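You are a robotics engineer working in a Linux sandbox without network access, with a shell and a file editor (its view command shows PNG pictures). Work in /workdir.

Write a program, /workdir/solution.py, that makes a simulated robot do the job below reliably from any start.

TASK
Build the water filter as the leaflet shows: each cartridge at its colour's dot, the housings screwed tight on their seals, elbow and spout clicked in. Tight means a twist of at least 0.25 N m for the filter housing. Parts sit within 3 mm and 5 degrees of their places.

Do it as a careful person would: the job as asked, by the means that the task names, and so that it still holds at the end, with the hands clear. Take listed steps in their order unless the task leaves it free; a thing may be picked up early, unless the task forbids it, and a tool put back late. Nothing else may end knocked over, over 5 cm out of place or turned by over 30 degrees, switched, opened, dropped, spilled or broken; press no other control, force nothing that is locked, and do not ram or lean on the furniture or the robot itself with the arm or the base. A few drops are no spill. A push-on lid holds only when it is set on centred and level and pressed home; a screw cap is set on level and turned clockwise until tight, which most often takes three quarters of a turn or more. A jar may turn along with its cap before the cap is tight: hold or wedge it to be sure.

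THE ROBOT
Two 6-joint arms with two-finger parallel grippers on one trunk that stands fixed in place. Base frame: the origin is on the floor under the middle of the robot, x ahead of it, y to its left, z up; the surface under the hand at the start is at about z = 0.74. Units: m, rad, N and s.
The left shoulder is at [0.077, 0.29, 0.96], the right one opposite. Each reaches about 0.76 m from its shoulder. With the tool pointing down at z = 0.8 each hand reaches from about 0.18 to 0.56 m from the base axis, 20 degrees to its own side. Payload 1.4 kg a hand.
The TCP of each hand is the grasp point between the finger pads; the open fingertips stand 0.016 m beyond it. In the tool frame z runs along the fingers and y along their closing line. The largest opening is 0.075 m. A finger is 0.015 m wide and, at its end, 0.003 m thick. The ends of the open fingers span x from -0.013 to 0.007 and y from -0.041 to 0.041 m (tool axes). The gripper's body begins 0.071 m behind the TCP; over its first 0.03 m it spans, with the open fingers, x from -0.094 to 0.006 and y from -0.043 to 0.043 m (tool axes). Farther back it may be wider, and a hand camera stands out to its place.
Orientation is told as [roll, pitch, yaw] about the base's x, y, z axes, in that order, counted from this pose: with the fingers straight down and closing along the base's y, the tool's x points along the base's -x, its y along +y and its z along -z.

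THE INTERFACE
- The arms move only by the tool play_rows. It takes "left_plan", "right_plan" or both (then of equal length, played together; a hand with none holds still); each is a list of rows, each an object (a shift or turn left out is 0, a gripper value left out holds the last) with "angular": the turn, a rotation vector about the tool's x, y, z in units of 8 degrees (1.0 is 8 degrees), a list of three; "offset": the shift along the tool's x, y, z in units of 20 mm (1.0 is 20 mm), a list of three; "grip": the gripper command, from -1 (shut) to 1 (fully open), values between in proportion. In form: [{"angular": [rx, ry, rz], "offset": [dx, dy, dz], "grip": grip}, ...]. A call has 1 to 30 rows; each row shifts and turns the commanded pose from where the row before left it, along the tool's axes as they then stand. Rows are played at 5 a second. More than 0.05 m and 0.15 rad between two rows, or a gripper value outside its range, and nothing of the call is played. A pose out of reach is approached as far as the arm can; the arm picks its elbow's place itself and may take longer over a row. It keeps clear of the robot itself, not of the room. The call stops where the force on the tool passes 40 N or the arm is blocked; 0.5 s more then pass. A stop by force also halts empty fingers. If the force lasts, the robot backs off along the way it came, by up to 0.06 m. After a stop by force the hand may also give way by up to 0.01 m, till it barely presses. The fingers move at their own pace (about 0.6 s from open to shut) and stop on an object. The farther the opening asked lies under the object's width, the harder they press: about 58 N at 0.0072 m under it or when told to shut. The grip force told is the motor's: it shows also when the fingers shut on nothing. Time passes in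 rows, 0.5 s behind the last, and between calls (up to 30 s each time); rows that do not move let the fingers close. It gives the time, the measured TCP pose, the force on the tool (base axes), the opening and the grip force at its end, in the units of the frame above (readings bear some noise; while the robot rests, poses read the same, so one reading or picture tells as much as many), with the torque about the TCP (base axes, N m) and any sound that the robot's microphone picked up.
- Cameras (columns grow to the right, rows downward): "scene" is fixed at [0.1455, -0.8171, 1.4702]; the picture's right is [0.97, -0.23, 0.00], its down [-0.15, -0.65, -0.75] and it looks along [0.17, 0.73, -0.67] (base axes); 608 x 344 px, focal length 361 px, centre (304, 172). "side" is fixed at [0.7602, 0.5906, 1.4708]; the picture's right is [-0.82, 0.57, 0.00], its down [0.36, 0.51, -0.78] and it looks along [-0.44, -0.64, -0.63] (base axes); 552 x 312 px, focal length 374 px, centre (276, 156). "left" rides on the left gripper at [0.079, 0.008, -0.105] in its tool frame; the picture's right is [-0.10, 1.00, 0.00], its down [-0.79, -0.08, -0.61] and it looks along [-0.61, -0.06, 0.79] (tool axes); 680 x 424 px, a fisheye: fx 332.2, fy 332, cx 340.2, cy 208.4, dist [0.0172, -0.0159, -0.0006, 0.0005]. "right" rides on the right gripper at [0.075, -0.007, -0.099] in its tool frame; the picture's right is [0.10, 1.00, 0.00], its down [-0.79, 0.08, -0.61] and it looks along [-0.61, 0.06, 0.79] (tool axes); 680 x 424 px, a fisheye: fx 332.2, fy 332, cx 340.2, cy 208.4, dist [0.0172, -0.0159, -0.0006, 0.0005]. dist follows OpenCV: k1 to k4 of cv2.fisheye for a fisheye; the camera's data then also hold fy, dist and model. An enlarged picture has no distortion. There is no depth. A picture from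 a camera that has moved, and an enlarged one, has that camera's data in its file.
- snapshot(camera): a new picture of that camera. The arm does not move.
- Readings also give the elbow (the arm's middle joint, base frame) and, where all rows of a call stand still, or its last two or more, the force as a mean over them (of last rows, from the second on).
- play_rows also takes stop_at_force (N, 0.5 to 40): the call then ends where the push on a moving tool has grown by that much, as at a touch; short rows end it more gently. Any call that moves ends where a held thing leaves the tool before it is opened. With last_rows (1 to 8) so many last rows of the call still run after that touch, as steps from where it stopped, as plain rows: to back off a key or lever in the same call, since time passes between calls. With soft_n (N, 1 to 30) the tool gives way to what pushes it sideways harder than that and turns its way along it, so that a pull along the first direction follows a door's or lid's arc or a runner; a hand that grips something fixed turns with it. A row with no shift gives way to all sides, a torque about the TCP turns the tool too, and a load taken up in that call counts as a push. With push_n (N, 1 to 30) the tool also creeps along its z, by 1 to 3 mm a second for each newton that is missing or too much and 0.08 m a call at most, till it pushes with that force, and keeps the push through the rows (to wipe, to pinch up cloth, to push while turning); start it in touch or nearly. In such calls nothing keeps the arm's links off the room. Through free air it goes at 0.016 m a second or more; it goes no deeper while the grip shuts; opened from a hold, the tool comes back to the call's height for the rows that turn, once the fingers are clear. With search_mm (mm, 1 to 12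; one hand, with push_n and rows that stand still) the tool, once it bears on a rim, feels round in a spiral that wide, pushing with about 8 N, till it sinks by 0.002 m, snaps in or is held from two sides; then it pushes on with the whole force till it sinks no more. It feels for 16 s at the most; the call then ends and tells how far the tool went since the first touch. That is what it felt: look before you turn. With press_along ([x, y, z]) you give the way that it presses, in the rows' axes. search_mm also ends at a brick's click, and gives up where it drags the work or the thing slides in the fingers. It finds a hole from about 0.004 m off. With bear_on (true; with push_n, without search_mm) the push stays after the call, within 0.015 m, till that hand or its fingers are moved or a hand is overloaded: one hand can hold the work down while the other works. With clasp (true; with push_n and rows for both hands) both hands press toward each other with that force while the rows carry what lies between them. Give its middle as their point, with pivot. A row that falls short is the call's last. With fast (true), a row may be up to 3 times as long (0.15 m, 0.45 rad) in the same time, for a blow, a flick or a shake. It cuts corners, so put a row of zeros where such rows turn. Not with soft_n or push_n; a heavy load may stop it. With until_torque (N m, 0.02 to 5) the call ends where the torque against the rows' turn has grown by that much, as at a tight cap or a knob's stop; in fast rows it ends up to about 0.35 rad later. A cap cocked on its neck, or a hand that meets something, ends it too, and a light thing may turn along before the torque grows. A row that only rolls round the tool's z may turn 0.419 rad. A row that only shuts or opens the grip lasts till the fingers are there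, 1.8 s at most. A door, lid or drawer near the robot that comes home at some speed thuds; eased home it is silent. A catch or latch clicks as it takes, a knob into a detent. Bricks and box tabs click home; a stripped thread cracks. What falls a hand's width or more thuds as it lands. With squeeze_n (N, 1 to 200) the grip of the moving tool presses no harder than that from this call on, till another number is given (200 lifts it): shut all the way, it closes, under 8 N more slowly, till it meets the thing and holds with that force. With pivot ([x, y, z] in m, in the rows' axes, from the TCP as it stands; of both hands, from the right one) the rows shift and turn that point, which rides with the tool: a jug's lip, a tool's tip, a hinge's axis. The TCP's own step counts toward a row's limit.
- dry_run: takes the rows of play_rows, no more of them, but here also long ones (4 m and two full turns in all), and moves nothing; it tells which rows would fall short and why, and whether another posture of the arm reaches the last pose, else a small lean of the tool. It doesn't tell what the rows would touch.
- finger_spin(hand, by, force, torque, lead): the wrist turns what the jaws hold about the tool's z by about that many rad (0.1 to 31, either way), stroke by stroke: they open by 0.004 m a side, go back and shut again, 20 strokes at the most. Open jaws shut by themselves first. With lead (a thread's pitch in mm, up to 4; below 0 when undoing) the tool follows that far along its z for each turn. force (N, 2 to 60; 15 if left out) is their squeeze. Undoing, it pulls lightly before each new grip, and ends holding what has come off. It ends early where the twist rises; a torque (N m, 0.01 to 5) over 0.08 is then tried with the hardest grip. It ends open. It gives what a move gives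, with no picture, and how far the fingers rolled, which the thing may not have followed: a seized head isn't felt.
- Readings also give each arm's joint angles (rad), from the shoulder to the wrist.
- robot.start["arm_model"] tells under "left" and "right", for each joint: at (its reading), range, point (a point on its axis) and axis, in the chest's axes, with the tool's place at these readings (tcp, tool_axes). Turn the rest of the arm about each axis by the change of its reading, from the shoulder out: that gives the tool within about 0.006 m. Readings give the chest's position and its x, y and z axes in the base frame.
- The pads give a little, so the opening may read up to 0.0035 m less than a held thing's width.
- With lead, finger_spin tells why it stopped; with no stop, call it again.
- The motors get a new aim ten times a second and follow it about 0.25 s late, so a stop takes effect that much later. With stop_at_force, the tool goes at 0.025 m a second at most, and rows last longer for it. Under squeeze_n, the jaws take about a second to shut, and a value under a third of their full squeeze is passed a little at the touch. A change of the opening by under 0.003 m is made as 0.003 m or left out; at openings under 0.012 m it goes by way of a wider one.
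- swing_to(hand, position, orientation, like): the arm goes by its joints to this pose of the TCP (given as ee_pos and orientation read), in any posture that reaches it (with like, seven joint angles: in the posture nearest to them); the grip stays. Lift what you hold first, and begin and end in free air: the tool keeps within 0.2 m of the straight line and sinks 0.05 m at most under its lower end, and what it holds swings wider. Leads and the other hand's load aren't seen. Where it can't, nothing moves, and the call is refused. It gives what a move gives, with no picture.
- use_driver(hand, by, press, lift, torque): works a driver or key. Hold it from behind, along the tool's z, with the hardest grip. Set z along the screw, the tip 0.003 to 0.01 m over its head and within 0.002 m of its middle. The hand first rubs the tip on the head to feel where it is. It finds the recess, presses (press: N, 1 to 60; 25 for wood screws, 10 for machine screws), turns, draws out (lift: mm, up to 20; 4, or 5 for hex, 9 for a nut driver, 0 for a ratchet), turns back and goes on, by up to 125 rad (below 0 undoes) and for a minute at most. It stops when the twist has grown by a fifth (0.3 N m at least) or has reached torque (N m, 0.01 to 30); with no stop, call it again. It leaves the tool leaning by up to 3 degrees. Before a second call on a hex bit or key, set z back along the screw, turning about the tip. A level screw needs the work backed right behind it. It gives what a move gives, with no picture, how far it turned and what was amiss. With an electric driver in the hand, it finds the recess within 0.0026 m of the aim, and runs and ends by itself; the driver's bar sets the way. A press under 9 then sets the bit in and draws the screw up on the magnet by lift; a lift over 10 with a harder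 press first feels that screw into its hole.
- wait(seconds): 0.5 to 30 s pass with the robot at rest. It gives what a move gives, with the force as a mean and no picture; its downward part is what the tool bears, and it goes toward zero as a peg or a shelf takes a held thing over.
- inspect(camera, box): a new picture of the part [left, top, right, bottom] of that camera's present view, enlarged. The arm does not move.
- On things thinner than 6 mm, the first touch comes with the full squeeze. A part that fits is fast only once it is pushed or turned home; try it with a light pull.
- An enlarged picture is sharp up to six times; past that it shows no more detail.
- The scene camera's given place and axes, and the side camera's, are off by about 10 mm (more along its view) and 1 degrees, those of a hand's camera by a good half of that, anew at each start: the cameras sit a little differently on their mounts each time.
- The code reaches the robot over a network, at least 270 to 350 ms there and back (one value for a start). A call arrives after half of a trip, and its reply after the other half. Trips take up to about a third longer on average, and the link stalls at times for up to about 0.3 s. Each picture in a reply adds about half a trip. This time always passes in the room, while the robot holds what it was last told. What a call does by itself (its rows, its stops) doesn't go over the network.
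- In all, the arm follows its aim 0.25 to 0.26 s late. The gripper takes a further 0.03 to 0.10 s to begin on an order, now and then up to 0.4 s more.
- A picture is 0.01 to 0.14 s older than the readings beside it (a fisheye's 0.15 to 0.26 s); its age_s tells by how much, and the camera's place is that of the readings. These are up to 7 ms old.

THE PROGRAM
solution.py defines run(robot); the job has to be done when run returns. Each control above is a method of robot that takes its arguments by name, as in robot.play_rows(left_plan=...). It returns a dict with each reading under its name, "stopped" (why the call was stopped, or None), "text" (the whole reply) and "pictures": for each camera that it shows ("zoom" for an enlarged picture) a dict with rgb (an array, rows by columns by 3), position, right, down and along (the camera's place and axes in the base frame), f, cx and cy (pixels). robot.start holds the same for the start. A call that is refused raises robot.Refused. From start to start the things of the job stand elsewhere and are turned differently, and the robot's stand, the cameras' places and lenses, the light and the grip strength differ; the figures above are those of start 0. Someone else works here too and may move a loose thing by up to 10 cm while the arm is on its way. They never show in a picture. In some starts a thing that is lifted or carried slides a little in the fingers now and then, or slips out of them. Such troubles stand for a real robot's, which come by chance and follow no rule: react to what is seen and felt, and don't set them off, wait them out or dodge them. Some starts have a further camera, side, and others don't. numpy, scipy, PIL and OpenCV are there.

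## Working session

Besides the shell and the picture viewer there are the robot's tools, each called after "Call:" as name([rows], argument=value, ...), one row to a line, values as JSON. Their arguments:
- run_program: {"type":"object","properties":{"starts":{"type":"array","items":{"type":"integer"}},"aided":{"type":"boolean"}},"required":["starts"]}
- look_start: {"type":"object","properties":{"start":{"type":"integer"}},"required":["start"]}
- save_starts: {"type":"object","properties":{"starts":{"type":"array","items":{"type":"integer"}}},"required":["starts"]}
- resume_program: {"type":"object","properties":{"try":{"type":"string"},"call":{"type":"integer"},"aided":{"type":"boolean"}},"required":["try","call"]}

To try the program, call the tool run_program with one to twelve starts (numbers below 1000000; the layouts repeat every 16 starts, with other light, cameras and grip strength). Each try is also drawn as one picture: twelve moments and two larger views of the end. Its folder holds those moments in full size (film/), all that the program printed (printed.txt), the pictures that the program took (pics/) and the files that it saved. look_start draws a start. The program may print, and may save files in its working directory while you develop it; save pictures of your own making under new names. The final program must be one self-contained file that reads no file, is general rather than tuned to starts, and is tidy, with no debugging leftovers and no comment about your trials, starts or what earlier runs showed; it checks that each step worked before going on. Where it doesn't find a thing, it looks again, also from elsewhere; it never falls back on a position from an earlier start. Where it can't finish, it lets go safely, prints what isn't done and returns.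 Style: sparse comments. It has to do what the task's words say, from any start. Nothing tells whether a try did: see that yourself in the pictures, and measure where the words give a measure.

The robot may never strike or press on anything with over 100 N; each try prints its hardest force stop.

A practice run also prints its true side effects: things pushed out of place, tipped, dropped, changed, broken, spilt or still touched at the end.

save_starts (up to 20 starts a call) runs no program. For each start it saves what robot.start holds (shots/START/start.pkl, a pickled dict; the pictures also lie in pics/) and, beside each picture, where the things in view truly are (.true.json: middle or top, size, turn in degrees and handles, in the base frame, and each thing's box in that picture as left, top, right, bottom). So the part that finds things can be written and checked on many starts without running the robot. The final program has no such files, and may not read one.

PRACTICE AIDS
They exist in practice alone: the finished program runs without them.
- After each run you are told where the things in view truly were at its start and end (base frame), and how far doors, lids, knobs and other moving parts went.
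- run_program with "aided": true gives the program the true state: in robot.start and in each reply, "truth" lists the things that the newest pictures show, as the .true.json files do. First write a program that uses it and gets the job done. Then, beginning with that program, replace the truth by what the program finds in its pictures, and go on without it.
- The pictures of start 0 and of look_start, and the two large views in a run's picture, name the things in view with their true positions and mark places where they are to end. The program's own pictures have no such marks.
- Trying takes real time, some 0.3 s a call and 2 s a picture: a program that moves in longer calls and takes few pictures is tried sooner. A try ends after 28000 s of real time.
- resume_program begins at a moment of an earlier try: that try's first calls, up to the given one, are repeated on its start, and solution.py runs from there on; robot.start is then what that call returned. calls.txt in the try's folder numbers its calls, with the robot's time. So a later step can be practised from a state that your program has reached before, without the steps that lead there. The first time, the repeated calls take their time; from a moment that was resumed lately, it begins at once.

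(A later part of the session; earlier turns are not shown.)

View /workdir/runs/059_start101/film.png

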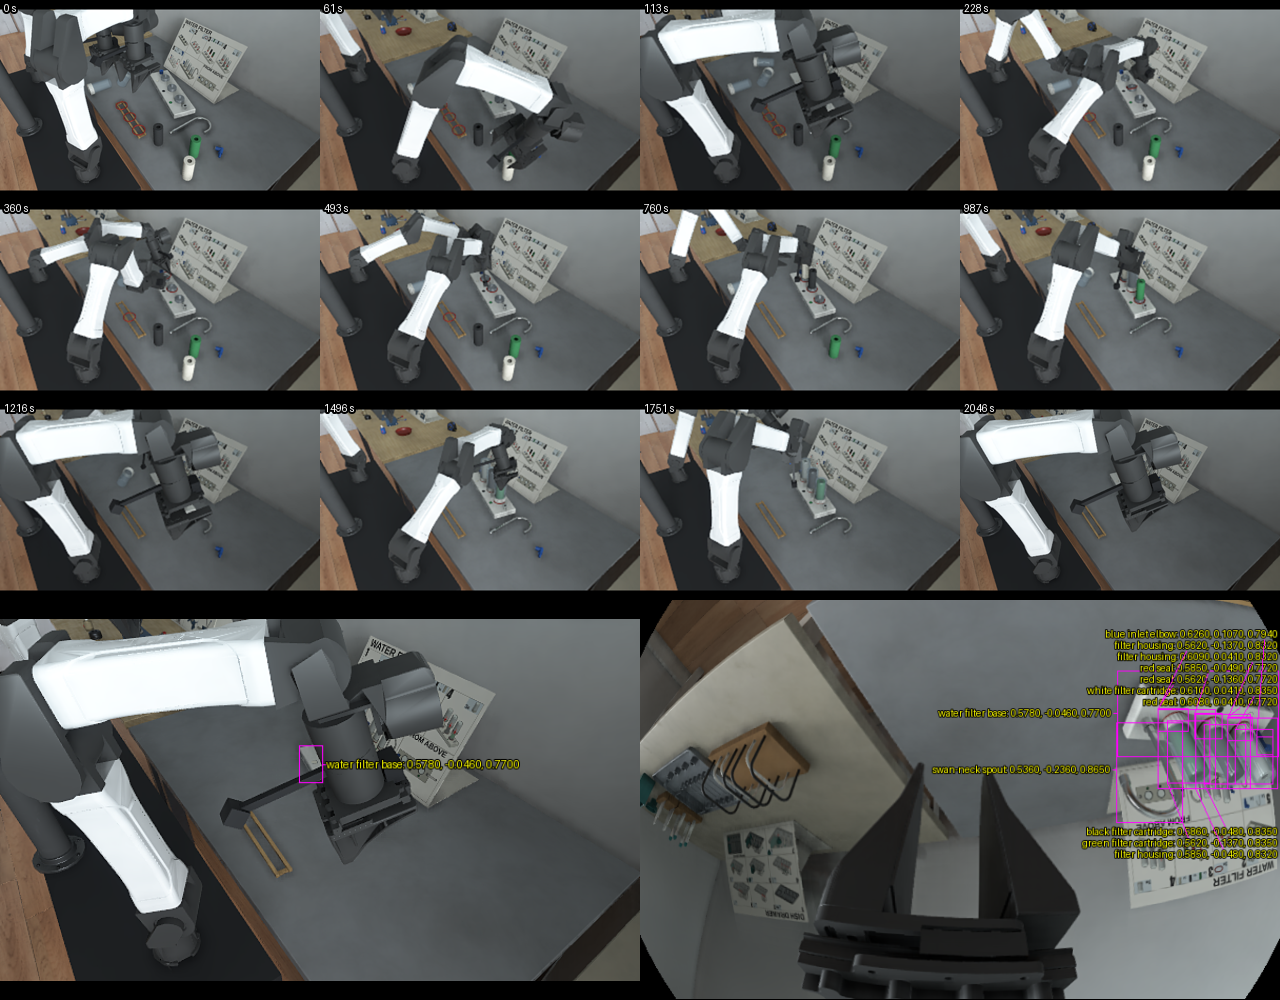

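Call:
run_program(starts=[113,114,115,116,117,118,119,120,121,122,123,124])

```text
start 113: the program ran to its end; ended at 1677 s after 761 calls; force stops 0; side effects: none; picture: runs/060_start113/film.png
truly, at the start (base frame, m): water filter base middle [0.469, 0.025, 0.77], turned 131.0 degrees; red seal middle [0.258, 0.098, 0.751], turned -91.0 degrees; white filter cartridge middle [0.223, -0.382, 0.789], turned 133.0 degrees; red seal middle [0.256, 0.008, 0.751], turned -91.0 degrees; black filter cartridge middle [0.316, -0.201, 0.789], turned 120.0 degrees; red seal middle [0.255, -0.082, 0.751], turned -91.0 degrees; green filter cartridge middle [0.31, -0.397, 0.789], turned -3.0 degrees; filter housing middle [0.241, 0.23, 0.769], turned -35.0 degrees; filter housing middle [0.273, 0.408, 0.769], turned 39.0 degrees; filter housing middle [0.485, 0.29, 0.769], turned 146.0 degrees; swan-neck spout middle [0.493, -0.259, 0.747], turned -86.0 degrees; blue inlet elbow middle [0.407, -0.403, 0.748], turned -104.0 degrees; wooden rest middle [0.256, 0.008, 0.744], turned -91.0 degrees; tall plate hoop middle [0.39, -0.812, 0.798], turned -90.0 degrees; low plate hoop middle [0.39, -0.847, 0.782], turned -90.0 degrees
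truly, at the end (base frame, m): water filter base middle [0.468, 0.026, 0.77], turned 131.0 degrees; red seal middle [0.402, 0.09, 0.772], turned -46.0 degrees; white filter cartridge middle [0.521, -0.049, 0.835], turned 2.0 degrees; red seal middle [0.522, -0.048, 0.772], turned 25.0 degrees; black filter cartridge middle [0.461, 0.02, 0.835], turned -149.0 degrees; red seal middle [0.462, 0.021, 0.772], turned -141.0 degrees; green filter cartridge middle [0.401, 0.09, 0.835], turned -83.0 degrees; filter housing middle [0.522, -0.049, 0.832], turned -136.0 degrees; filter housing middle [0.401, 0.09, 0.832], turned 105.0 degrees; filter housing middle [0.462, 0.021, 0.832], turned -166.0 degrees; swan-neck spout middle [0.335, 0.168, 0.865], turned 130.0 degrees; blue inlet elbow middle [0.566, -0.1, 0.794], turned 131.0 degrees
All parts are fitted.

start 114: the program ran to its end; ended at 1693 s after 736 calls; force stops 0; side effects: none; picture: runs/060_start114/film.png
truly, at the start (base frame, m): water filter base middle [0.49, -0.016, 0.77], turned -90.0 degrees; red seal middle [0.259, -0.004, 0.751], turned -95.0 degrees; white filter cartridge middle [0.249, -0.478, 0.789], turned 151.0 degrees; red seal middle [0.252, -0.094, 0.751], turned -95.0 degrees; black filter cartridge middle [0.237, -0.276, 0.789], turned 157.0 degrees; red seal middle [0.245, -0.183, 0.751], turned -95.0 degrees; green filter cartridge middle [0.391, -0.497, 0.789], turned -150.0 degrees; filter housing middle [0.199, 0.168, 0.769], turned 90.0 degrees; filter housing middle [0.233, 0.314, 0.798], turned -79.0 degrees; filter housing middle [0.343, 0.156, 0.769], turned -180.0 degrees; swan-neck spout middle [0.477, -0.286, 0.747], turned -89.0 degrees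; blue inlet elbow middle [0.444, -0.38, 0.748], turned -62.0 degrees; wooden rest middle [0.252, -0.094, 0.744], turned -95.0 degrees
truly, at the end (base frame, m): water filter base middle [0.49, -0.016, 0.77], turned -90.0 degrees; red seal middle [0.498, 0.076, 0.772], turned -35.0 degrees; white filter cartridge middle [0.497, 0.076, 0.835], turned -49.0 degrees; red seal middle [0.499, -0.015, 0.772], turned -146.0 degrees; black filter cartridge middle [0.498, -0.016, 0.835], turned -173.0 degrees; red seal middle [0.499, -0.108, 0.772], turned -140.0 degrees; green filter cartridge middle [0.498, -0.108, 0.835], turned 10.0 degrees; filter housing middle [0.498, -0.108, 0.832], turned 124.0 degrees; filter housing middle [0.498, -0.016, 0.832], turned -177.0 degrees; filter housing middle [0.497, 0.076, 0.832], turned -177.0 degrees; swan-neck spout middle [0.498, -0.21, 0.865], turned -90.0 degrees; blue inlet elbow middle [0.497, 0.144, 0.794], turned -90.0 degrees
All parts are fitted.

start 115: the program ran to its end; ended at 1643 s after 733 calls; force stops 0; side effects: none; picture: runs/060_start115/film.png
truly, at the start (base frame, m): water filter base middle [0.467, 0.0, 0.77], turned 59.0 degrees; red seal middle [0.234, 0.078, 0.751], turned -84.0 degrees; white filter cartridge middle [0.291, -0.294, 0.789], turned -8.0 degrees; red seal middle [0.244, -0.012, 0.751], turned -84.0 degrees; black filter cartridge middle [0.252, -0.196, 0.789], turned 57.0 degrees; red seal middle [0.254, -0.101, 0.751], turned -84.0 degrees; green filter cartridge middle [0.366, -0.345, 0.789], turned -101.0 degrees; filter housing middle [0.251, 0.244, 0.769], turned -170.0 degrees; filter housing middle [0.314, 0.374, 0.769], turned -14.0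 degrees; filter housing middle [0.471, 0.263, 0.769], turned -92.0 degrees; swan-neck spout middle [0.455, -0.247, 0.747], turned -90.0 degrees; blue inlet elbow middle [0.56, -0.38, 0.748], turned -123.0 degrees; wooden rest middle [0.244, -0.012, 0.744], turned -84.0 degrees
truly, at the end (base frame, m): water filter base middle [0.467, 0.0, 0.77], turned 59.0 degrees; red seal middle [0.508, 0.082, 0.772], turned -40.0 degrees; white filter cartridge middle [0.412, -0.074, 0.835], turned 51.0 degrees; red seal middle [0.461, 0.004, 0.772], turned -45.0 degrees; black filter cartridge middle [0.459, 0.004, 0.835], turned 155.0 degrees; red seal middle [0.413, -0.074, 0.772], turned -124.0 degrees; green filter cartridge middle [0.507, 0.083, 0.835], turned 18.0 degrees; filter housing middle [0.46, 0.004, 0.832], turned 132.0 degrees; filter housing middle [0.508, 0.083, 0.832], turned 100.0 degrees; filter housing middle [0.412, -0.075, 0.832], turned 151.0 degrees; swan-neck spout middle [0.561, 0.17, 0.865], turned 58.0 degrees; blue inlet elbow middle [0.377, -0.133, 0.794], turned 59.0 degrees
All parts are fitted.

start 116: the program ran to its end; ended at 1541 s after 710 calls; force stops 0; side effects: none; picture: runs/060_start116/film.png
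truly, at the start (base frame, m): water filter base middle [0.491, 0.054, 0.77], turned -89.0 degrees; red seal middle [0.36, 0.074, 0.751], turned -90.0 degrees; white filter cartridge middle [0.456, -0.34, 0.789], turned 118.0 degrees; red seal middle [0.36, -0.016, 0.751], turned -90.0 degrees; black filter cartridge middle [0.372, -0.185, 0.789], turned -150.0 degrees; red seal middle [0.36, -0.106, 0.751], turned -90.0 degrees; green filter cartridge middle [0.357, -0.326, 0.789], turned 12.0 degrees; filter housing middle [0.356, 0.335, 0.769], turned 27.0 degrees; filter housing middle [0.505, 0.492, 0.769], turned 94.0 degrees; filter housing middle [0.508, 0.314, 0.769], turned 20.0 degrees; swan-neck spout middle [0.558, -0.195, 0.747], turned -94.0 degrees; blue inlet elbow middle [0.569, -0.308, 0.748], turned -119.0 degrees; wooden rest middle [0.36, -0.016, 0.744], turned -90.0 degrees; leaflet middle [0.718, 0.142, 0.873], turned -91.0 degrees
truly, at the end (base frame, m): water filter base middle [0.491, 0.055, 0.77], turned -89.0 degrees; red seal middle [0.497, 0.146, 0.772], turned -37.0 degrees; white filter cartridge middle [0.497, 0.147, 0.835], turned -141.0 degrees; red seal middle [0.498, 0.055, 0.772], turned 163.0 degrees; black filter cartridge middle [0.499, 0.055, 0.835], turned -139.0 degrees; red seal middle [0.5, -0.037, 0.772], turned -138.0 degrees; green filter cartridge middle [0.501, -0.037, 0.835], turned 73.0 degrees; filter housing middle [0.497, 0.147, 0.832], turned 124.0 degrees; filter housing middle [0.499, 0.055, 0.832], turned -167.0 degrees; filter housing middle [0.501, -0.037, 0.832], turned -175.0 degrees; swan-neck spout middle [0.503, -0.139, 0.865], turned -88.0 degrees; blue inlet elbow middle [0.495, 0.215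, 0.794], turned -88.0 degrees
All parts are fitted.

start 117: the program ran to its end; ended at 1662 s after 781 calls; force stops 0; side effects: none; picture: runs/060_start117/film.png
truly, at the start (base frame, m): water filter base middle [0.578, -0.045, 0.77], turned -105.0 degrees; red seal middle [0.326, 0.014, 0.751], turned -94.0 degrees; white filter cartridge middle [0.344, -0.442, 0.789], turned 53.0 degrees; red seal middle [0.319, -0.075, 0.751], turned -94.0 degrees; black filter cartridge middle [0.347, -0.262, 0.789], turned 109.0 degrees; red seal middle [0.312, -0.165, 0.751], turned -94.0 degrees; green filter cartridge middle [0.424, -0.388, 0.789], turned 95.0 degrees; filter housing middle [0.298, 0.197, 0.769], turned -3.0 degrees; filter housing middle [0.515, 0.329, 0.769], turned -39.0 degrees; filter housing middle [0.444, 0.188, 0.769], turned -140.0 degrees; swan-neck spout middle [0.505, -0.299, 0.747], turned -91.0 degrees; blue inlet elbow middle [0.506, -0.441, 0.748], turned -59.0 degrees; wooden rest middle [0.319, -0.075, 0.744], turned -94.0 degrees
truly, at the end (base frame, m): water filter base middle [0.576, -0.045, 0.77], turned -105.0 degrees; red seal middle [0.609, 0.041, 0.772], turned -6.0 degrees; white filter cartridge middle [0.608, 0.042, 0.835], turned 48.0 degrees; red seal middle [0.561, -0.136, 0.772], turned 17.0 degrees; black filter cartridge middle [0.584, -0.048, 0.835], turned 145.0 degrees; red seal middle [0.585, -0.048, 0.772], turned -167.0 degrees; green filter cartridge middle [0.561, -0.136, 0.835], turned 31.0 degrees; filter housing middle [0.608, 0.041, 0.832], turned 176.0 degrees; filter housing middle [0.584, -0.048, 0.832], turned 169.0 degrees; filter housing middle [0.561, -0.136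, 0.832], turned -92.0 degrees; swan-neck spout middle [0.535, -0.235, 0.865], turned -104.0 degrees; blue inlet elbow middle [0.625, 0.107, 0.794], turned -104.0 degrees
All parts are fitted.

start 118: the program ran to its end; ended at 1598 s after 743 calls; force stops 0; side effects: none; picture: runs/060_start118/film.png
truly, at the start (base frame, m): water filter base middle [0.511, 0.074, 0.77], turned -82.0 degrees; red seal middle [0.383, 0.145, 0.751], turned -100.0 degrees; white filter cartridge middle [0.418, -0.188, 0.789], turned -137.0 degrees; red seal middle [0.368, 0.056, 0.751], turned -100.0 degrees; black filter cartridge middle [0.328, -0.134, 0.789], turned -133.0 degrees; red seal middle [0.353, -0.033, 0.751], turned -100.0 degrees; green filter cartridge middle [0.396, -0.277, 0.789], turned 11.0 degrees; filter housing middle [0.33, 0.276, 0.769], turned -31.0 degrees; filter housing middle [0.528, 0.512, 0.769], turned -101.0 degrees; filter housing middle [0.58, 0.372, 0.769], turned -162.0 degrees; swan-neck spout middle [0.583, -0.199, 0.747], turned -97.0 degrees; blue inlet elbow middle [0.589, -0.301, 0.748], turned -116.0 degrees; wooden rest middle [0.368, 0.056, 0.744], turned -100.0 degrees
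truly, at the end (base frame, m): water filter base middle [0.511, 0.074, 0.77], turned -82.0 degrees; red seal middle [0.519, 0.075, 0.772], turned -24.0 degrees; white filter cartridge middle [0.506, 0.166, 0.835], turned -150.0 degrees; red seal middle [0.506, 0.166, 0.772], turned -43.0 degrees; black filter cartridge middle [0.519, 0.074, 0.835], turned -96.0 degrees; red seal middle [0.531, -0.016, 0.772], turned -114.0 degrees; green filter cartridge middle [0.532, -0.016, 0.835], turned 67.0 degrees; filter housing middle [0.531, -0.016, 0.832], turned 178.0 degrees; filter housing middle [0.519, 0.075, 0.832], turned -160.0 degrees; filter housing middle [0.506, 0.166, 0.832], turned 91.0 degrees; swan-neck spout middle [0.545, -0.117, 0.865], turned -83.0 degrees; blue inlet elbow middle [0.496, 0.233, 0.794], turned -81.0 degrees
The spout has snapped in, but it does not point straight outward.
All parts are fitted.

start 119: the program ran to its end; ended at 1473 s after 631 calls; force stops 0; side effects: none; picture: runs/060_start119/film.png
truly, at the start (base frame, m): water filter base middle [0.427, -0.038, 0.77], turned -88.0 degrees; red seal middle [0.316, 0.05, 0.751], turned -90.0 degrees; white filter cartridge middle [0.295, -0.341, 0.789], turned -26.0 degrees; red seal middle [0.317, -0.04, 0.751], turned -90.0 degrees; black filter cartridge middle [0.278, -0.258, 0.789], turned -157.0 degrees; red seal middle [0.318, -0.13, 0.751], turned -90.0 degrees; green filter cartridge middle [0.289, -0.489, 0.789], turned 156.0 degrees; filter housing middle [0.285, 0.245, 0.769], turned 138.0 degrees; filter housing middle [0.345, 0.356, 0.769], turned 2.0 degrees; filter housing middle [0.48, 0.213, 0.769], turned -139.0 degrees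; swan-neck spout middle [0.468, -0.314, 0.747], turned -84.0 degrees; blue inlet elbow middle [0.555, -0.424, 0.748], turned -56.0 degrees; wooden rest middle [0.317, -0.04, 0.744], turned -90.0 degrees
truly, at the end (base frame, m): water filter base middle [0.427, -0.037, 0.77], turned -88.0 degrees; red seal middle [0.433, 0.055, 0.772], turned -56.0 degrees; white filter cartridge middle [0.432, 0.056, 0.835], turned 58.0 degrees; red seal middle [0.437, -0.129, 0.772], turned -129.0 degrees; black filter cartridge middle [0.434, -0.036, 0.835], turned -142.0 degrees; red seal middle [0.435, -0.036, 0.772], turned -119.0 degrees; green filter cartridge middle [0.437, -0.128, 0.835], turned 8.0 degrees; filter housing middle [0.435, -0.036, 0.832], turned 165.0 degrees; filter housing middle [0.437, -0.128, 0.832], turned 164.0 degrees; filter housing middle [0.432, 0.056, 0.832], turned 74.0 degrees; swan-neck spout middle [0.44, -0.23, 0.865], turned -89.0 degrees; blue inlet elbow middle [0.43, 0.124, 0.794], turned -89.0 degrees
All parts are fitted.

start 120: the program ran to its end; ended at 1775 s after 839 calls; force stops 0; side effects: none; picture: runs/060_start120/film.png
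truly, at the start (base frame, m): water filter base middle [0.538, 0.059, 0.77], turned -73.0 degrees; red seal middle [0.333, 0.038, 0.751], turned -74.0 degrees; white filter cartridge middle [0.456, -0.365, 0.789], turned -100.0 degrees; red seal middle [0.358, -0.048, 0.751], turned -74.0 degrees; black filter cartridge middle [0.353, -0.226, 0.789], turned 46.0 degrees; red seal middle [0.383, -0.135, 0.751], turned -74.0 degrees; green filter cartridge middle [0.444, -0.514, 0.789], turned -36.0 degrees; filter housing middle [0.321, 0.224, 0.769], turned -16.0 degrees; filter housing middle [0.425, 0.418, 0.769], turned 4.0 degrees; filter housing middle [0.592, 0.315, 0.769], turned 166.0 degrees; swan-neck spout middle [0.67, -0.296, 0.747], turned -75.0 degrees; blue inlet elbow middle [0.518, -0.31, 0.748], turned -101.0 degrees; wooden rest middle [0.358, -0.048, 0.744], turned -74.0 degrees
truly, at the end (base frame, m): water filter base middle [0.538, 0.06, 0.77], turned -73.0 degrees; red seal middle [0.519, 0.15, 0.772], turned -57.0 degrees; white filter cartridge middle [0.519, 0.151, 0.835], turned 16.0 degrees; red seal middle [0.546, 0.062, 0.772], turned 155.0 degrees; black filter cartridge middle [0.546, 0.063, 0.835], turned 131.0 degrees; red seal middle [0.572, -0.025, 0.772], turned -114.0 degrees; green filter cartridge middle [0.573, -0.025, 0.835], turned -10.0 degrees; filter housing middle [0.546, 0.062, 0.832], turned -170.0 degrees; filter housing middle [0.573, -0.026, 0.832], turned 169.0 degrees; filter housing middle [0.519, 0.15, 0.832], turned 90.0 degrees; swan-neck spout middle [0.602, -0.123, 0.865], turned -73.0 degrees; blue inlet elbow middle [0.5, 0.216, 0.794], turned -73.0 degrees
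All parts are fitted.

start 121: the program ran to its end; ended at 1574 s after 685 calls; force stops 0; side effects: none; picture: runs/060_start121/film.png
truly, at the start (base frame, m): water filter base middle [0.459, 0.173, 0.77], turned 76.0 degrees; red seal middle [0.298, 0.161, 0.751], turned -95.0 degrees; white filter cartridge middle [0.339, -0.282, 0.789], turned -66.0 degrees; red seal middle [0.291, 0.071, 0.751], turned -95.0 degrees; black filter cartridge middle [0.322, -0.158, 0.789], turned -53.0 degrees; red seal middle [0.284, -0.018, 0.751], turned -95.0 degrees; green filter cartridge middle [0.421, -0.283, 0.789], turned -155.0 degrees; filter housing middle [0.295, 0.347, 0.769], turned 104.0 degrees; filter housing middle [0.297, 0.518, 0.769], turned -83.0 degrees; filter housing middle [0.483, 0.506, 0.769], turned 47.0 degrees; swan-neck spout middle [0.528, -0.142, 0.747], turned -75.0 degrees; blue inlet elbow middle [0.58, -0.255, 0.748], turned -102.0 degrees; wooden rest middle [0.291, 0.071, 0.744], turned -95.0 degrees
truly, at the end (base frame, m): water filter base middle [0.458, 0.173, 0.77], turned 76.0 degrees; red seal middle [0.472, 0.264, 0.772], turned -39.0 degrees; white filter cartridge middle [0.428, 0.086, 0.835], turned -81.0 degrees; red seal middle [0.451, 0.175, 0.772], turned -165.0 degrees; black filter cartridge middle [0.45, 0.175, 0.835], turned 82.0 degrees; red seal middle [0.428, 0.086, 0.772], turned 171.0 degrees; green filter cartridge middle [0.472, 0.264, 0.835], turned -149.0 degrees; filter housing middle [0.473, 0.265, 0.832], turned -141.0 degrees; filter housing middle [0.428, 0.086, 0.832], turned -142.0 degrees; filter housing middle [0.45, 0.175, 0.832], turned 130.0 degrees; swan-neck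 spout middle [0.498, 0.363, 0.865], turned 75.0 degrees; blue inlet elbow middle [0.412, 0.02, 0.794], turned 76.0 degrees; tall plate hoop middle [0.44, -0.712, 0.798], turned -90.0 degrees; low plate hoop middle [0.44, -0.747, 0.782], turned -90.0 degrees
All parts are fitted.

start 122: the program ran to its end; ended at 1816 s after 857 calls; force stops 0; side effects: none; picture: runs/060_start122/film.png
truly, at the start (base frame, m): water filter base middle [0.6, 0.034, 0.77], turned 104.0 degrees; red seal middle [0.425, 0.133, 0.751], turned -98.0 degrees; white filter cartridge middle [0.36, -0.175, 0.789], turned -40.0 degrees; red seal middle [0.413, 0.044, 0.751], turned -98.0 degrees; black filter cartridge middle [0.434, -0.124, 0.789], turned -94.0 degrees; red seal middle [0.4, -0.045, 0.751], turned -98.0 degrees; green filter cartridge middle [0.375, -0.255, 0.789], turned -136.0 degrees; filter housing middle [0.356, 0.268, 0.769], turned 50.0 degrees; filter housing middle [0.405, 0.452, 0.769], turned -85.0 degrees; filter housing middle [0.535, 0.345, 0.769], turned 101.0 degrees; swan-neck spout middle [0.594, -0.247, 0.747], turned -89.0 degrees; blue inlet elbow middle [0.457, -0.315, 0.748], turned -74.0 degrees; wooden rest middle [0.413, 0.044, 0.744], turned -98.0 degrees
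truly, at the end (base frame, m): water filter base middle [0.599, 0.034, 0.77], turned 103.0 degrees; red seal middle [0.57, 0.121, 0.772], turned -63.0 degrees; white filter cartridge middle [0.613, -0.057, 0.835], turned 33.0 degrees; red seal middle [0.612, -0.057, 0.772], turned -96.0 degrees; black filter cartridge middle [0.592, 0.033, 0.835], turned -21.0 degrees; red seal middle [0.592, 0.033, 0.772], turned -153.0 degrees; green filter cartridge middle [0.57, 0.122, 0.835], turned -63.0 degrees; filter housing middle [0.612, -0.057, 0.832], turned 174.0 degrees; filter housing middle [0.591, 0.032, 0.832], turned 173.0 degrees; filter housing middle [0.57, 0.122, 0.832], turned -164.0 degrees; swan-neck spout middle [0.546, 0.221, 0.865], turned 104.0 degrees; blue inlet elbow middle [0.628, -0.123, 0.794], turned 103.0 degrees
All parts are fitted.

start 123: the program ran to its end; ended at 1648 s after 763 calls; force stops 0; side effects: none; picture: runs/060_start123/film.png
truly, at the start (base frame, m): water filter base middle [0.557, 0.096, 0.77], turned 91.0 degrees; red seal middle [0.265, 0.168, 0.751], turned -63.0 degrees; white filter cartridge middle [0.322, -0.278, 0.789], turned -138.0 degrees; red seal middle [0.306, 0.088, 0.751], turned -63.0 degrees; black filter cartridge middle [0.32, -0.138, 0.789], turned -153.0 degrees; red seal middle [0.347, 0.008, 0.751], turned -63.0 degrees; green filter cartridge middle [0.416, -0.382, 0.789], turned 91.0 degrees; filter housing middle [0.258, 0.289, 0.769], turned -139.0 degrees; filter housing middle [0.44, 0.453, 0.769], turned -37.0 degrees; filter housing middle [0.437, 0.306, 0.769], turned -93.0 degrees; swan-neck spout middle [0.504, -0.178, 0.747], turned -96.0 degrees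; blue inlet elbow middle [0.392, -0.291, 0.748], turned -68.0 degrees; wooden rest middle [0.306, 0.088, 0.744], turned -63.0 degrees; leaflet middle [0.748, 0.107, 0.873], turned -88.0 degrees
truly, at the end (base frame, m): water filter base middle [0.558, 0.096, 0.77], turned 91.0 degrees; red seal middle [0.547, 0.187, 0.772], turned -24.0 degrees; white filter cartridge middle [0.553, 0.004, 0.835], turned -76.0 degrees; red seal middle [0.55, 0.095, 0.772], turned -33.0 degrees; black filter cartridge middle [0.55, 0.096, 0.835], turned -42.0 degrees; red seal middle [0.553, 0.004, 0.772], turned -170.0 degrees; green filter cartridge middle [0.548, 0.188, 0.835], turned -167.0 degrees; filter housing middle [0.548, 0.188, 0.832], turned -76.0 degrees; filter housing middle [0.552, 0.004, 0.832], turned 164.0 degrees; filter housing middle [0.55, 0.096, 0.832], turned 174.0 degrees; swan-neck spout middle [0.545, 0.29, 0.865], turned 92.0 degrees; blue inlet elbow middle [0.554, -0.064, 0.794], turned 92.0 degrees; tall plate hoop middle [0.39, -0.762, 0.798], turned -90.0 degrees
All parts are fitted.

start 124: the program ran to its end; ended at 1731 s after 789 calls; force stops 0; side effects: none; picture: runs/060_start124/film.png
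truly, at the start (base frame, m): water filter base middle [0.557, -0.085, 0.77], turned 122.0 degrees; red seal middle [0.323, 0.006, 0.751], turned -92.0 degrees; white filter cartridge middle [0.362, -0.434, 0.789], turned 83.0 degrees; red seal middle [0.32, -0.084, 0.751], turned -92.0 degrees; black filter cartridge middle [0.407, -0.348, 0.789], turned -158.0 degrees; red seal middle [0.317, -0.174, 0.751], turned -92.0 degrees; green filter cartridge middle [0.442, -0.523, 0.789], turned 98.0 degrees; filter housing middle [0.328, 0.12, 0.769], turned -38.0 degrees; filter housing middle [0.553, 0.259, 0.769], turned -19.0 degrees; filter housing middle [0.483, 0.152, 0.769], turned 8.0 degrees; swan-neck spout middle [0.593, -0.335, 0.747], turned -91.0 degrees; blue inlet elbow middle [0.667, -0.424, 0.748], turned -78.0 degrees; wooden rest middle [0.32, -0.084, 0.744], turned -92.0 degrees
truly, at the end (base frame, m): water filter base middle [0.557, -0.086, 0.77], turned 122.0 degrees; red seal middle [0.502, -0.012, 0.772], turned 17.0 degrees; white filter cartridge middle [0.599, -0.168, 0.835], turned 55.0 degrees; red seal middle [0.552, -0.09, 0.772], turned 20.0 degrees; black filter cartridge middle [0.551, -0.089, 0.835], turned -57.0 degrees; red seal middle [0.6, -0.167, 0.772], turned 180.0 degrees; green filter cartridge middle [0.502, -0.012, 0.835], turned 70.0 degrees; filter housing middle [0.599, -0.168, 0.832], turned -155.0 degrees; filter housing middle [0.502, -0.012, 0.832], turned 117.0 degrees; filter housing middle [0.551, -0.09, 0.832], turned -174.0 degrees; swan-neck spout middle [0.449, 0.075, 0.865], turned 120.0 degrees; blue inlet elbow middle [0.635, -0.226, 0.794], turned 122.0 degrees
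All parts are fitted.
```

```bash
cd /workdir; grep -n "straight outward\|All parts are fitted" solution.py; n=$(grep -n "straight outward" solution.py | head -1 | cut -d: -f1); sed -n "$((n-45)),$((n+12))p" solution.py; tail -75 solution.py
```

```text
2784:            print(f'The {part.name} has snapped in, but it does not point straight outward.')
2845:    print(f'Not fitted: {", ".join(left)}.' if left else 'All parts are fitted.')
            steps = np.arange(1, 8) * (0.1 if done < slack - 0.9 else 0.04)
            steps = done + steps * min(1, (most - done) / steps[-1])
            try:
                self.bear(arm, axis @ spin(-steps) @ grasp, inv(grasp)[:3, 3], 4, until_torque=0.4)
            except Stopped:
                return True
            done, torque = steps[-1], self.twisting(arm, axis)[0]
            if torque > np.median(drags) + 0.35:
                return True
            drags.append(torque)
        return False

    def twisting(self, arm, axis):
        """The clockwise torque that the joints give beyond their friction, and their rates in that turn."""
        rate = (arm.chain.ik(axis @ spin(-0.01) @ inv(axis) @ arm.T) - arm.q) / 0.01
        return rate @ (STIFFNESS * (arm.aim - arm.reading) - arm.torque) - np.abs(rate) @ FRICTION, rate

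    def tighten(self, arm, axis, drag):
        """Twists with a set torque beyond the drag of free turning; tells whether the housing stood up to it."""
        for _ in range(4):
            rate = self.twisting(arm, axis)[1]
            lead = rate * (TWIST + drag) / (rate ** 2 @ STIFFNESS)
            self.follow(arm, arm.q + lead * np.array([[0.5], [1], [1], [1]]), False)
            if self.twisting(arm, axis)[0] > 0.7 * TWIST + drag:
                return True
        return False

    def plug_in(self, part):
        """Stands a stem in its port, turns the part till it points outward, and pushes it home."""
        if not part.mounted or not part.fast and self.askew(part) > 0.45:
            part.mounted = False
            arm, seat = self.bring(part)
            self.grip(arm, 0)
            self.line_up(arm, seat, 0.026)
            self.lower(arm, seat, 0.022, 2.5, 0.006)
            self.leave(arm, part.push > 0)
        for _ in range(3):
            straight = self.askew(part) < 0.04 + 0.005 * self.failures
            if not part.fast:
                self.leave(self.take_again(part), straight)
            if straight:
                break
        if not part.fast:
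            raise Trouble(f'the {part.name} did not snap in')
        if self.askew(part) > np.radians(5):
            print(f'The {part.name} has snapped in, but it does not point straight outward.')

    def askew(self, part):
        return abs(angle_about(EZ, (self.base.T @ part.seat)[:3, 0], part.T[:3, 0]))

    def take_again(self, part):
        """Takes a firm hold of a part that stands in its port, and turns it outward."""
        arm, grasp, width = self.best_push(part)
        self.preset(arm, opening(part, width))
        self.go(arm, arm.chain.ik(backed(part.T @ grasp)))
        self.take_aim(arm, part)
        self.seize(arm, part, grasp, width)
        self.grip(arm, 0)
            self.grip(arm, 0)
            self.line_up(arm, seat, 0.026)
            self.lower(arm, seat, 0.022, 2.5, 0.006)
            self.leave(arm, part.push > 0)
        for _ in range(3):
            straight = self.askew(part) < 0.04 + 0.005 * self.failures
            if not part.fast:
                self.leave(self.take_again(part), straight)
            if straight:
                break
        if not part.fast:
            raise Trouble(f'the {part.name} did not snap in')
        if self.askew(part) > np.radians(5):
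            print(f'The {part.name} has snapped in, but it does not point straight outward.')

    def askew(self, part):
        return abs(angle_about(EZ, (self.base.T @ part.seat)[:3, 0], part.T[:3, 0]))

    def take_again(self, part):
        """Takes a firm hold of a part that stands in its port, and turns it outward."""
        arm, grasp, width = self.best_push(part)
        self.preset(arm, opening(part, width))
        self.go(arm, arm.chain.ik(backed(part.T @ grasp)))
        self.take_aim(arm, part)
        self.seize(arm, part, grasp, width)
        self.grip(arm, 0)
        if self.askew(part) > 0.02:
            with suppress(Stopped, Short):
                self.line(arm, raised(self.upright_in_port(arm), 0.001) @ arm.grasp, turn=0.04, free=False)
        return arm

    def upright_in_port(self, arm):
        """The held part's pose in its seat, shifted to where its stem is felt to be."""
        seat = self.base.T @ arm.held.seat
        return shift(apply(arm.T @ inv(arm.grasp), 0.01 * EZ) - apply(seat, 0.01 * EZ)) @ seat

    def leave(self, arm, push):
        """Lets go of a part in its port, with or without a push, and sees how it stands."""
        part = arm.held
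        if push:
            with suppress(Trouble):
                self.snap(arm)
        part.mounted, part.fast, part.T = True, 'snap' in self.heard, self.base.T @ part.seat
        self.let_go(arm, opening(part, arm.span))
        off = self.measure(arm, part)
        part.T = self.base.T @ part.seat @ off

    def snap(self, arm):
        """Wobbles a held stem down its hole under a growing push, till it is heard to snap in.

        The wobble goes there and back, which keeps the part's heading. A weak arm pushes a little aslant.
        """
        slant, azimuth = grid([0, 0.1, 0.2, 0.3], np.radians(range(0, 360, 30)))
        ways = slant[:, None] * turned(EX, EZ, azimuth) - EZ
        strength = arm.strength(arm.q, (self.base.T @ arm.held.seat)[:3, 3], ways[:, None])
        most, stem = min(strength.max(), 32), apply(inv(arm.grasp), 0.01 * EZ)
        for k, force in enumerate([*np.arange(10, most, 2), most, most, most]):
            if 'snap' in self.heard:
                return
            way = ways[np.argmin(np.where(strength >= force, slant - 0.001 * strength, np.inf))]
            there = 2 * k + np.linspace(0, 2 * np.pi, 9)
            leans = (0.025, 0.035, 0.02)[k % 3] * turned(EX, EZ, np.r_[there, there[-2::-1]])
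            wobble = pose(rot(np.vstack([0 * EZ, 0 * EZ, leans, 0 * EZ])))
            self.bear(arm, raised(self.upright_in_port(arm), -0.001) @ wobble @ arm.grasp, stem, force, way)


def run(robot):
    job = Job(robot)
    try:
        job.build()
    except Exception as trouble:
        print(f'Stopped: {trouble}.')
    job.stand_back()
    left = [thing.name for thing in job.things if isinstance(thing, Part) and not thing.done]
    print(f'Not fitted: {", ".join(left)}.' if left else 'All parts are fitted.')
```

View /workdir/runs/060_start118/film.png

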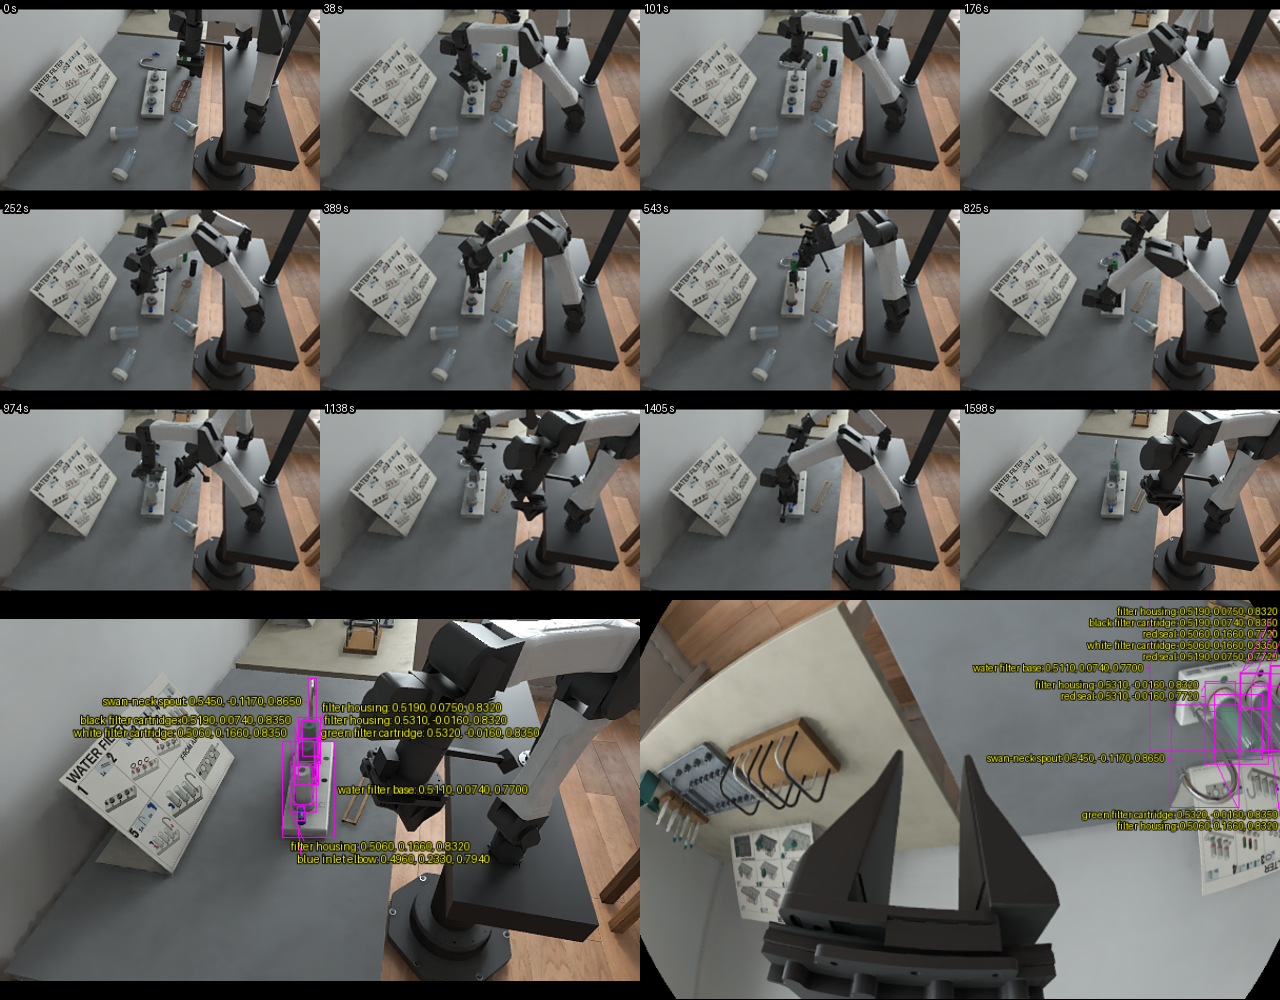

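```bash
cd /workdir; cmp solution.py runs/060_start124/solution.py && cmp solution.py runs/059_start101/solution.py && echo "same as tested"; grep -nE "\bopen\(|pickle|truth|imwrite|imread|np\.(load|save)|\.true" solution.py; grep -nE "^(import|from) " solution.py; grep -c "#" solution.py; grep -niE "start [0-9]|trial|earlier run|debug" solution.py
```

```text
same as tested
6:from contextlib import suppress
7:from functools import lru_cache, partial
8:from itertools import islice, permutations
10:import cv2
11:import numpy as np
12:from scipy.ndimage import maximum_filter1d, minimum_filter1d
13:from scipy.spatial.transform import Rotation
21
```

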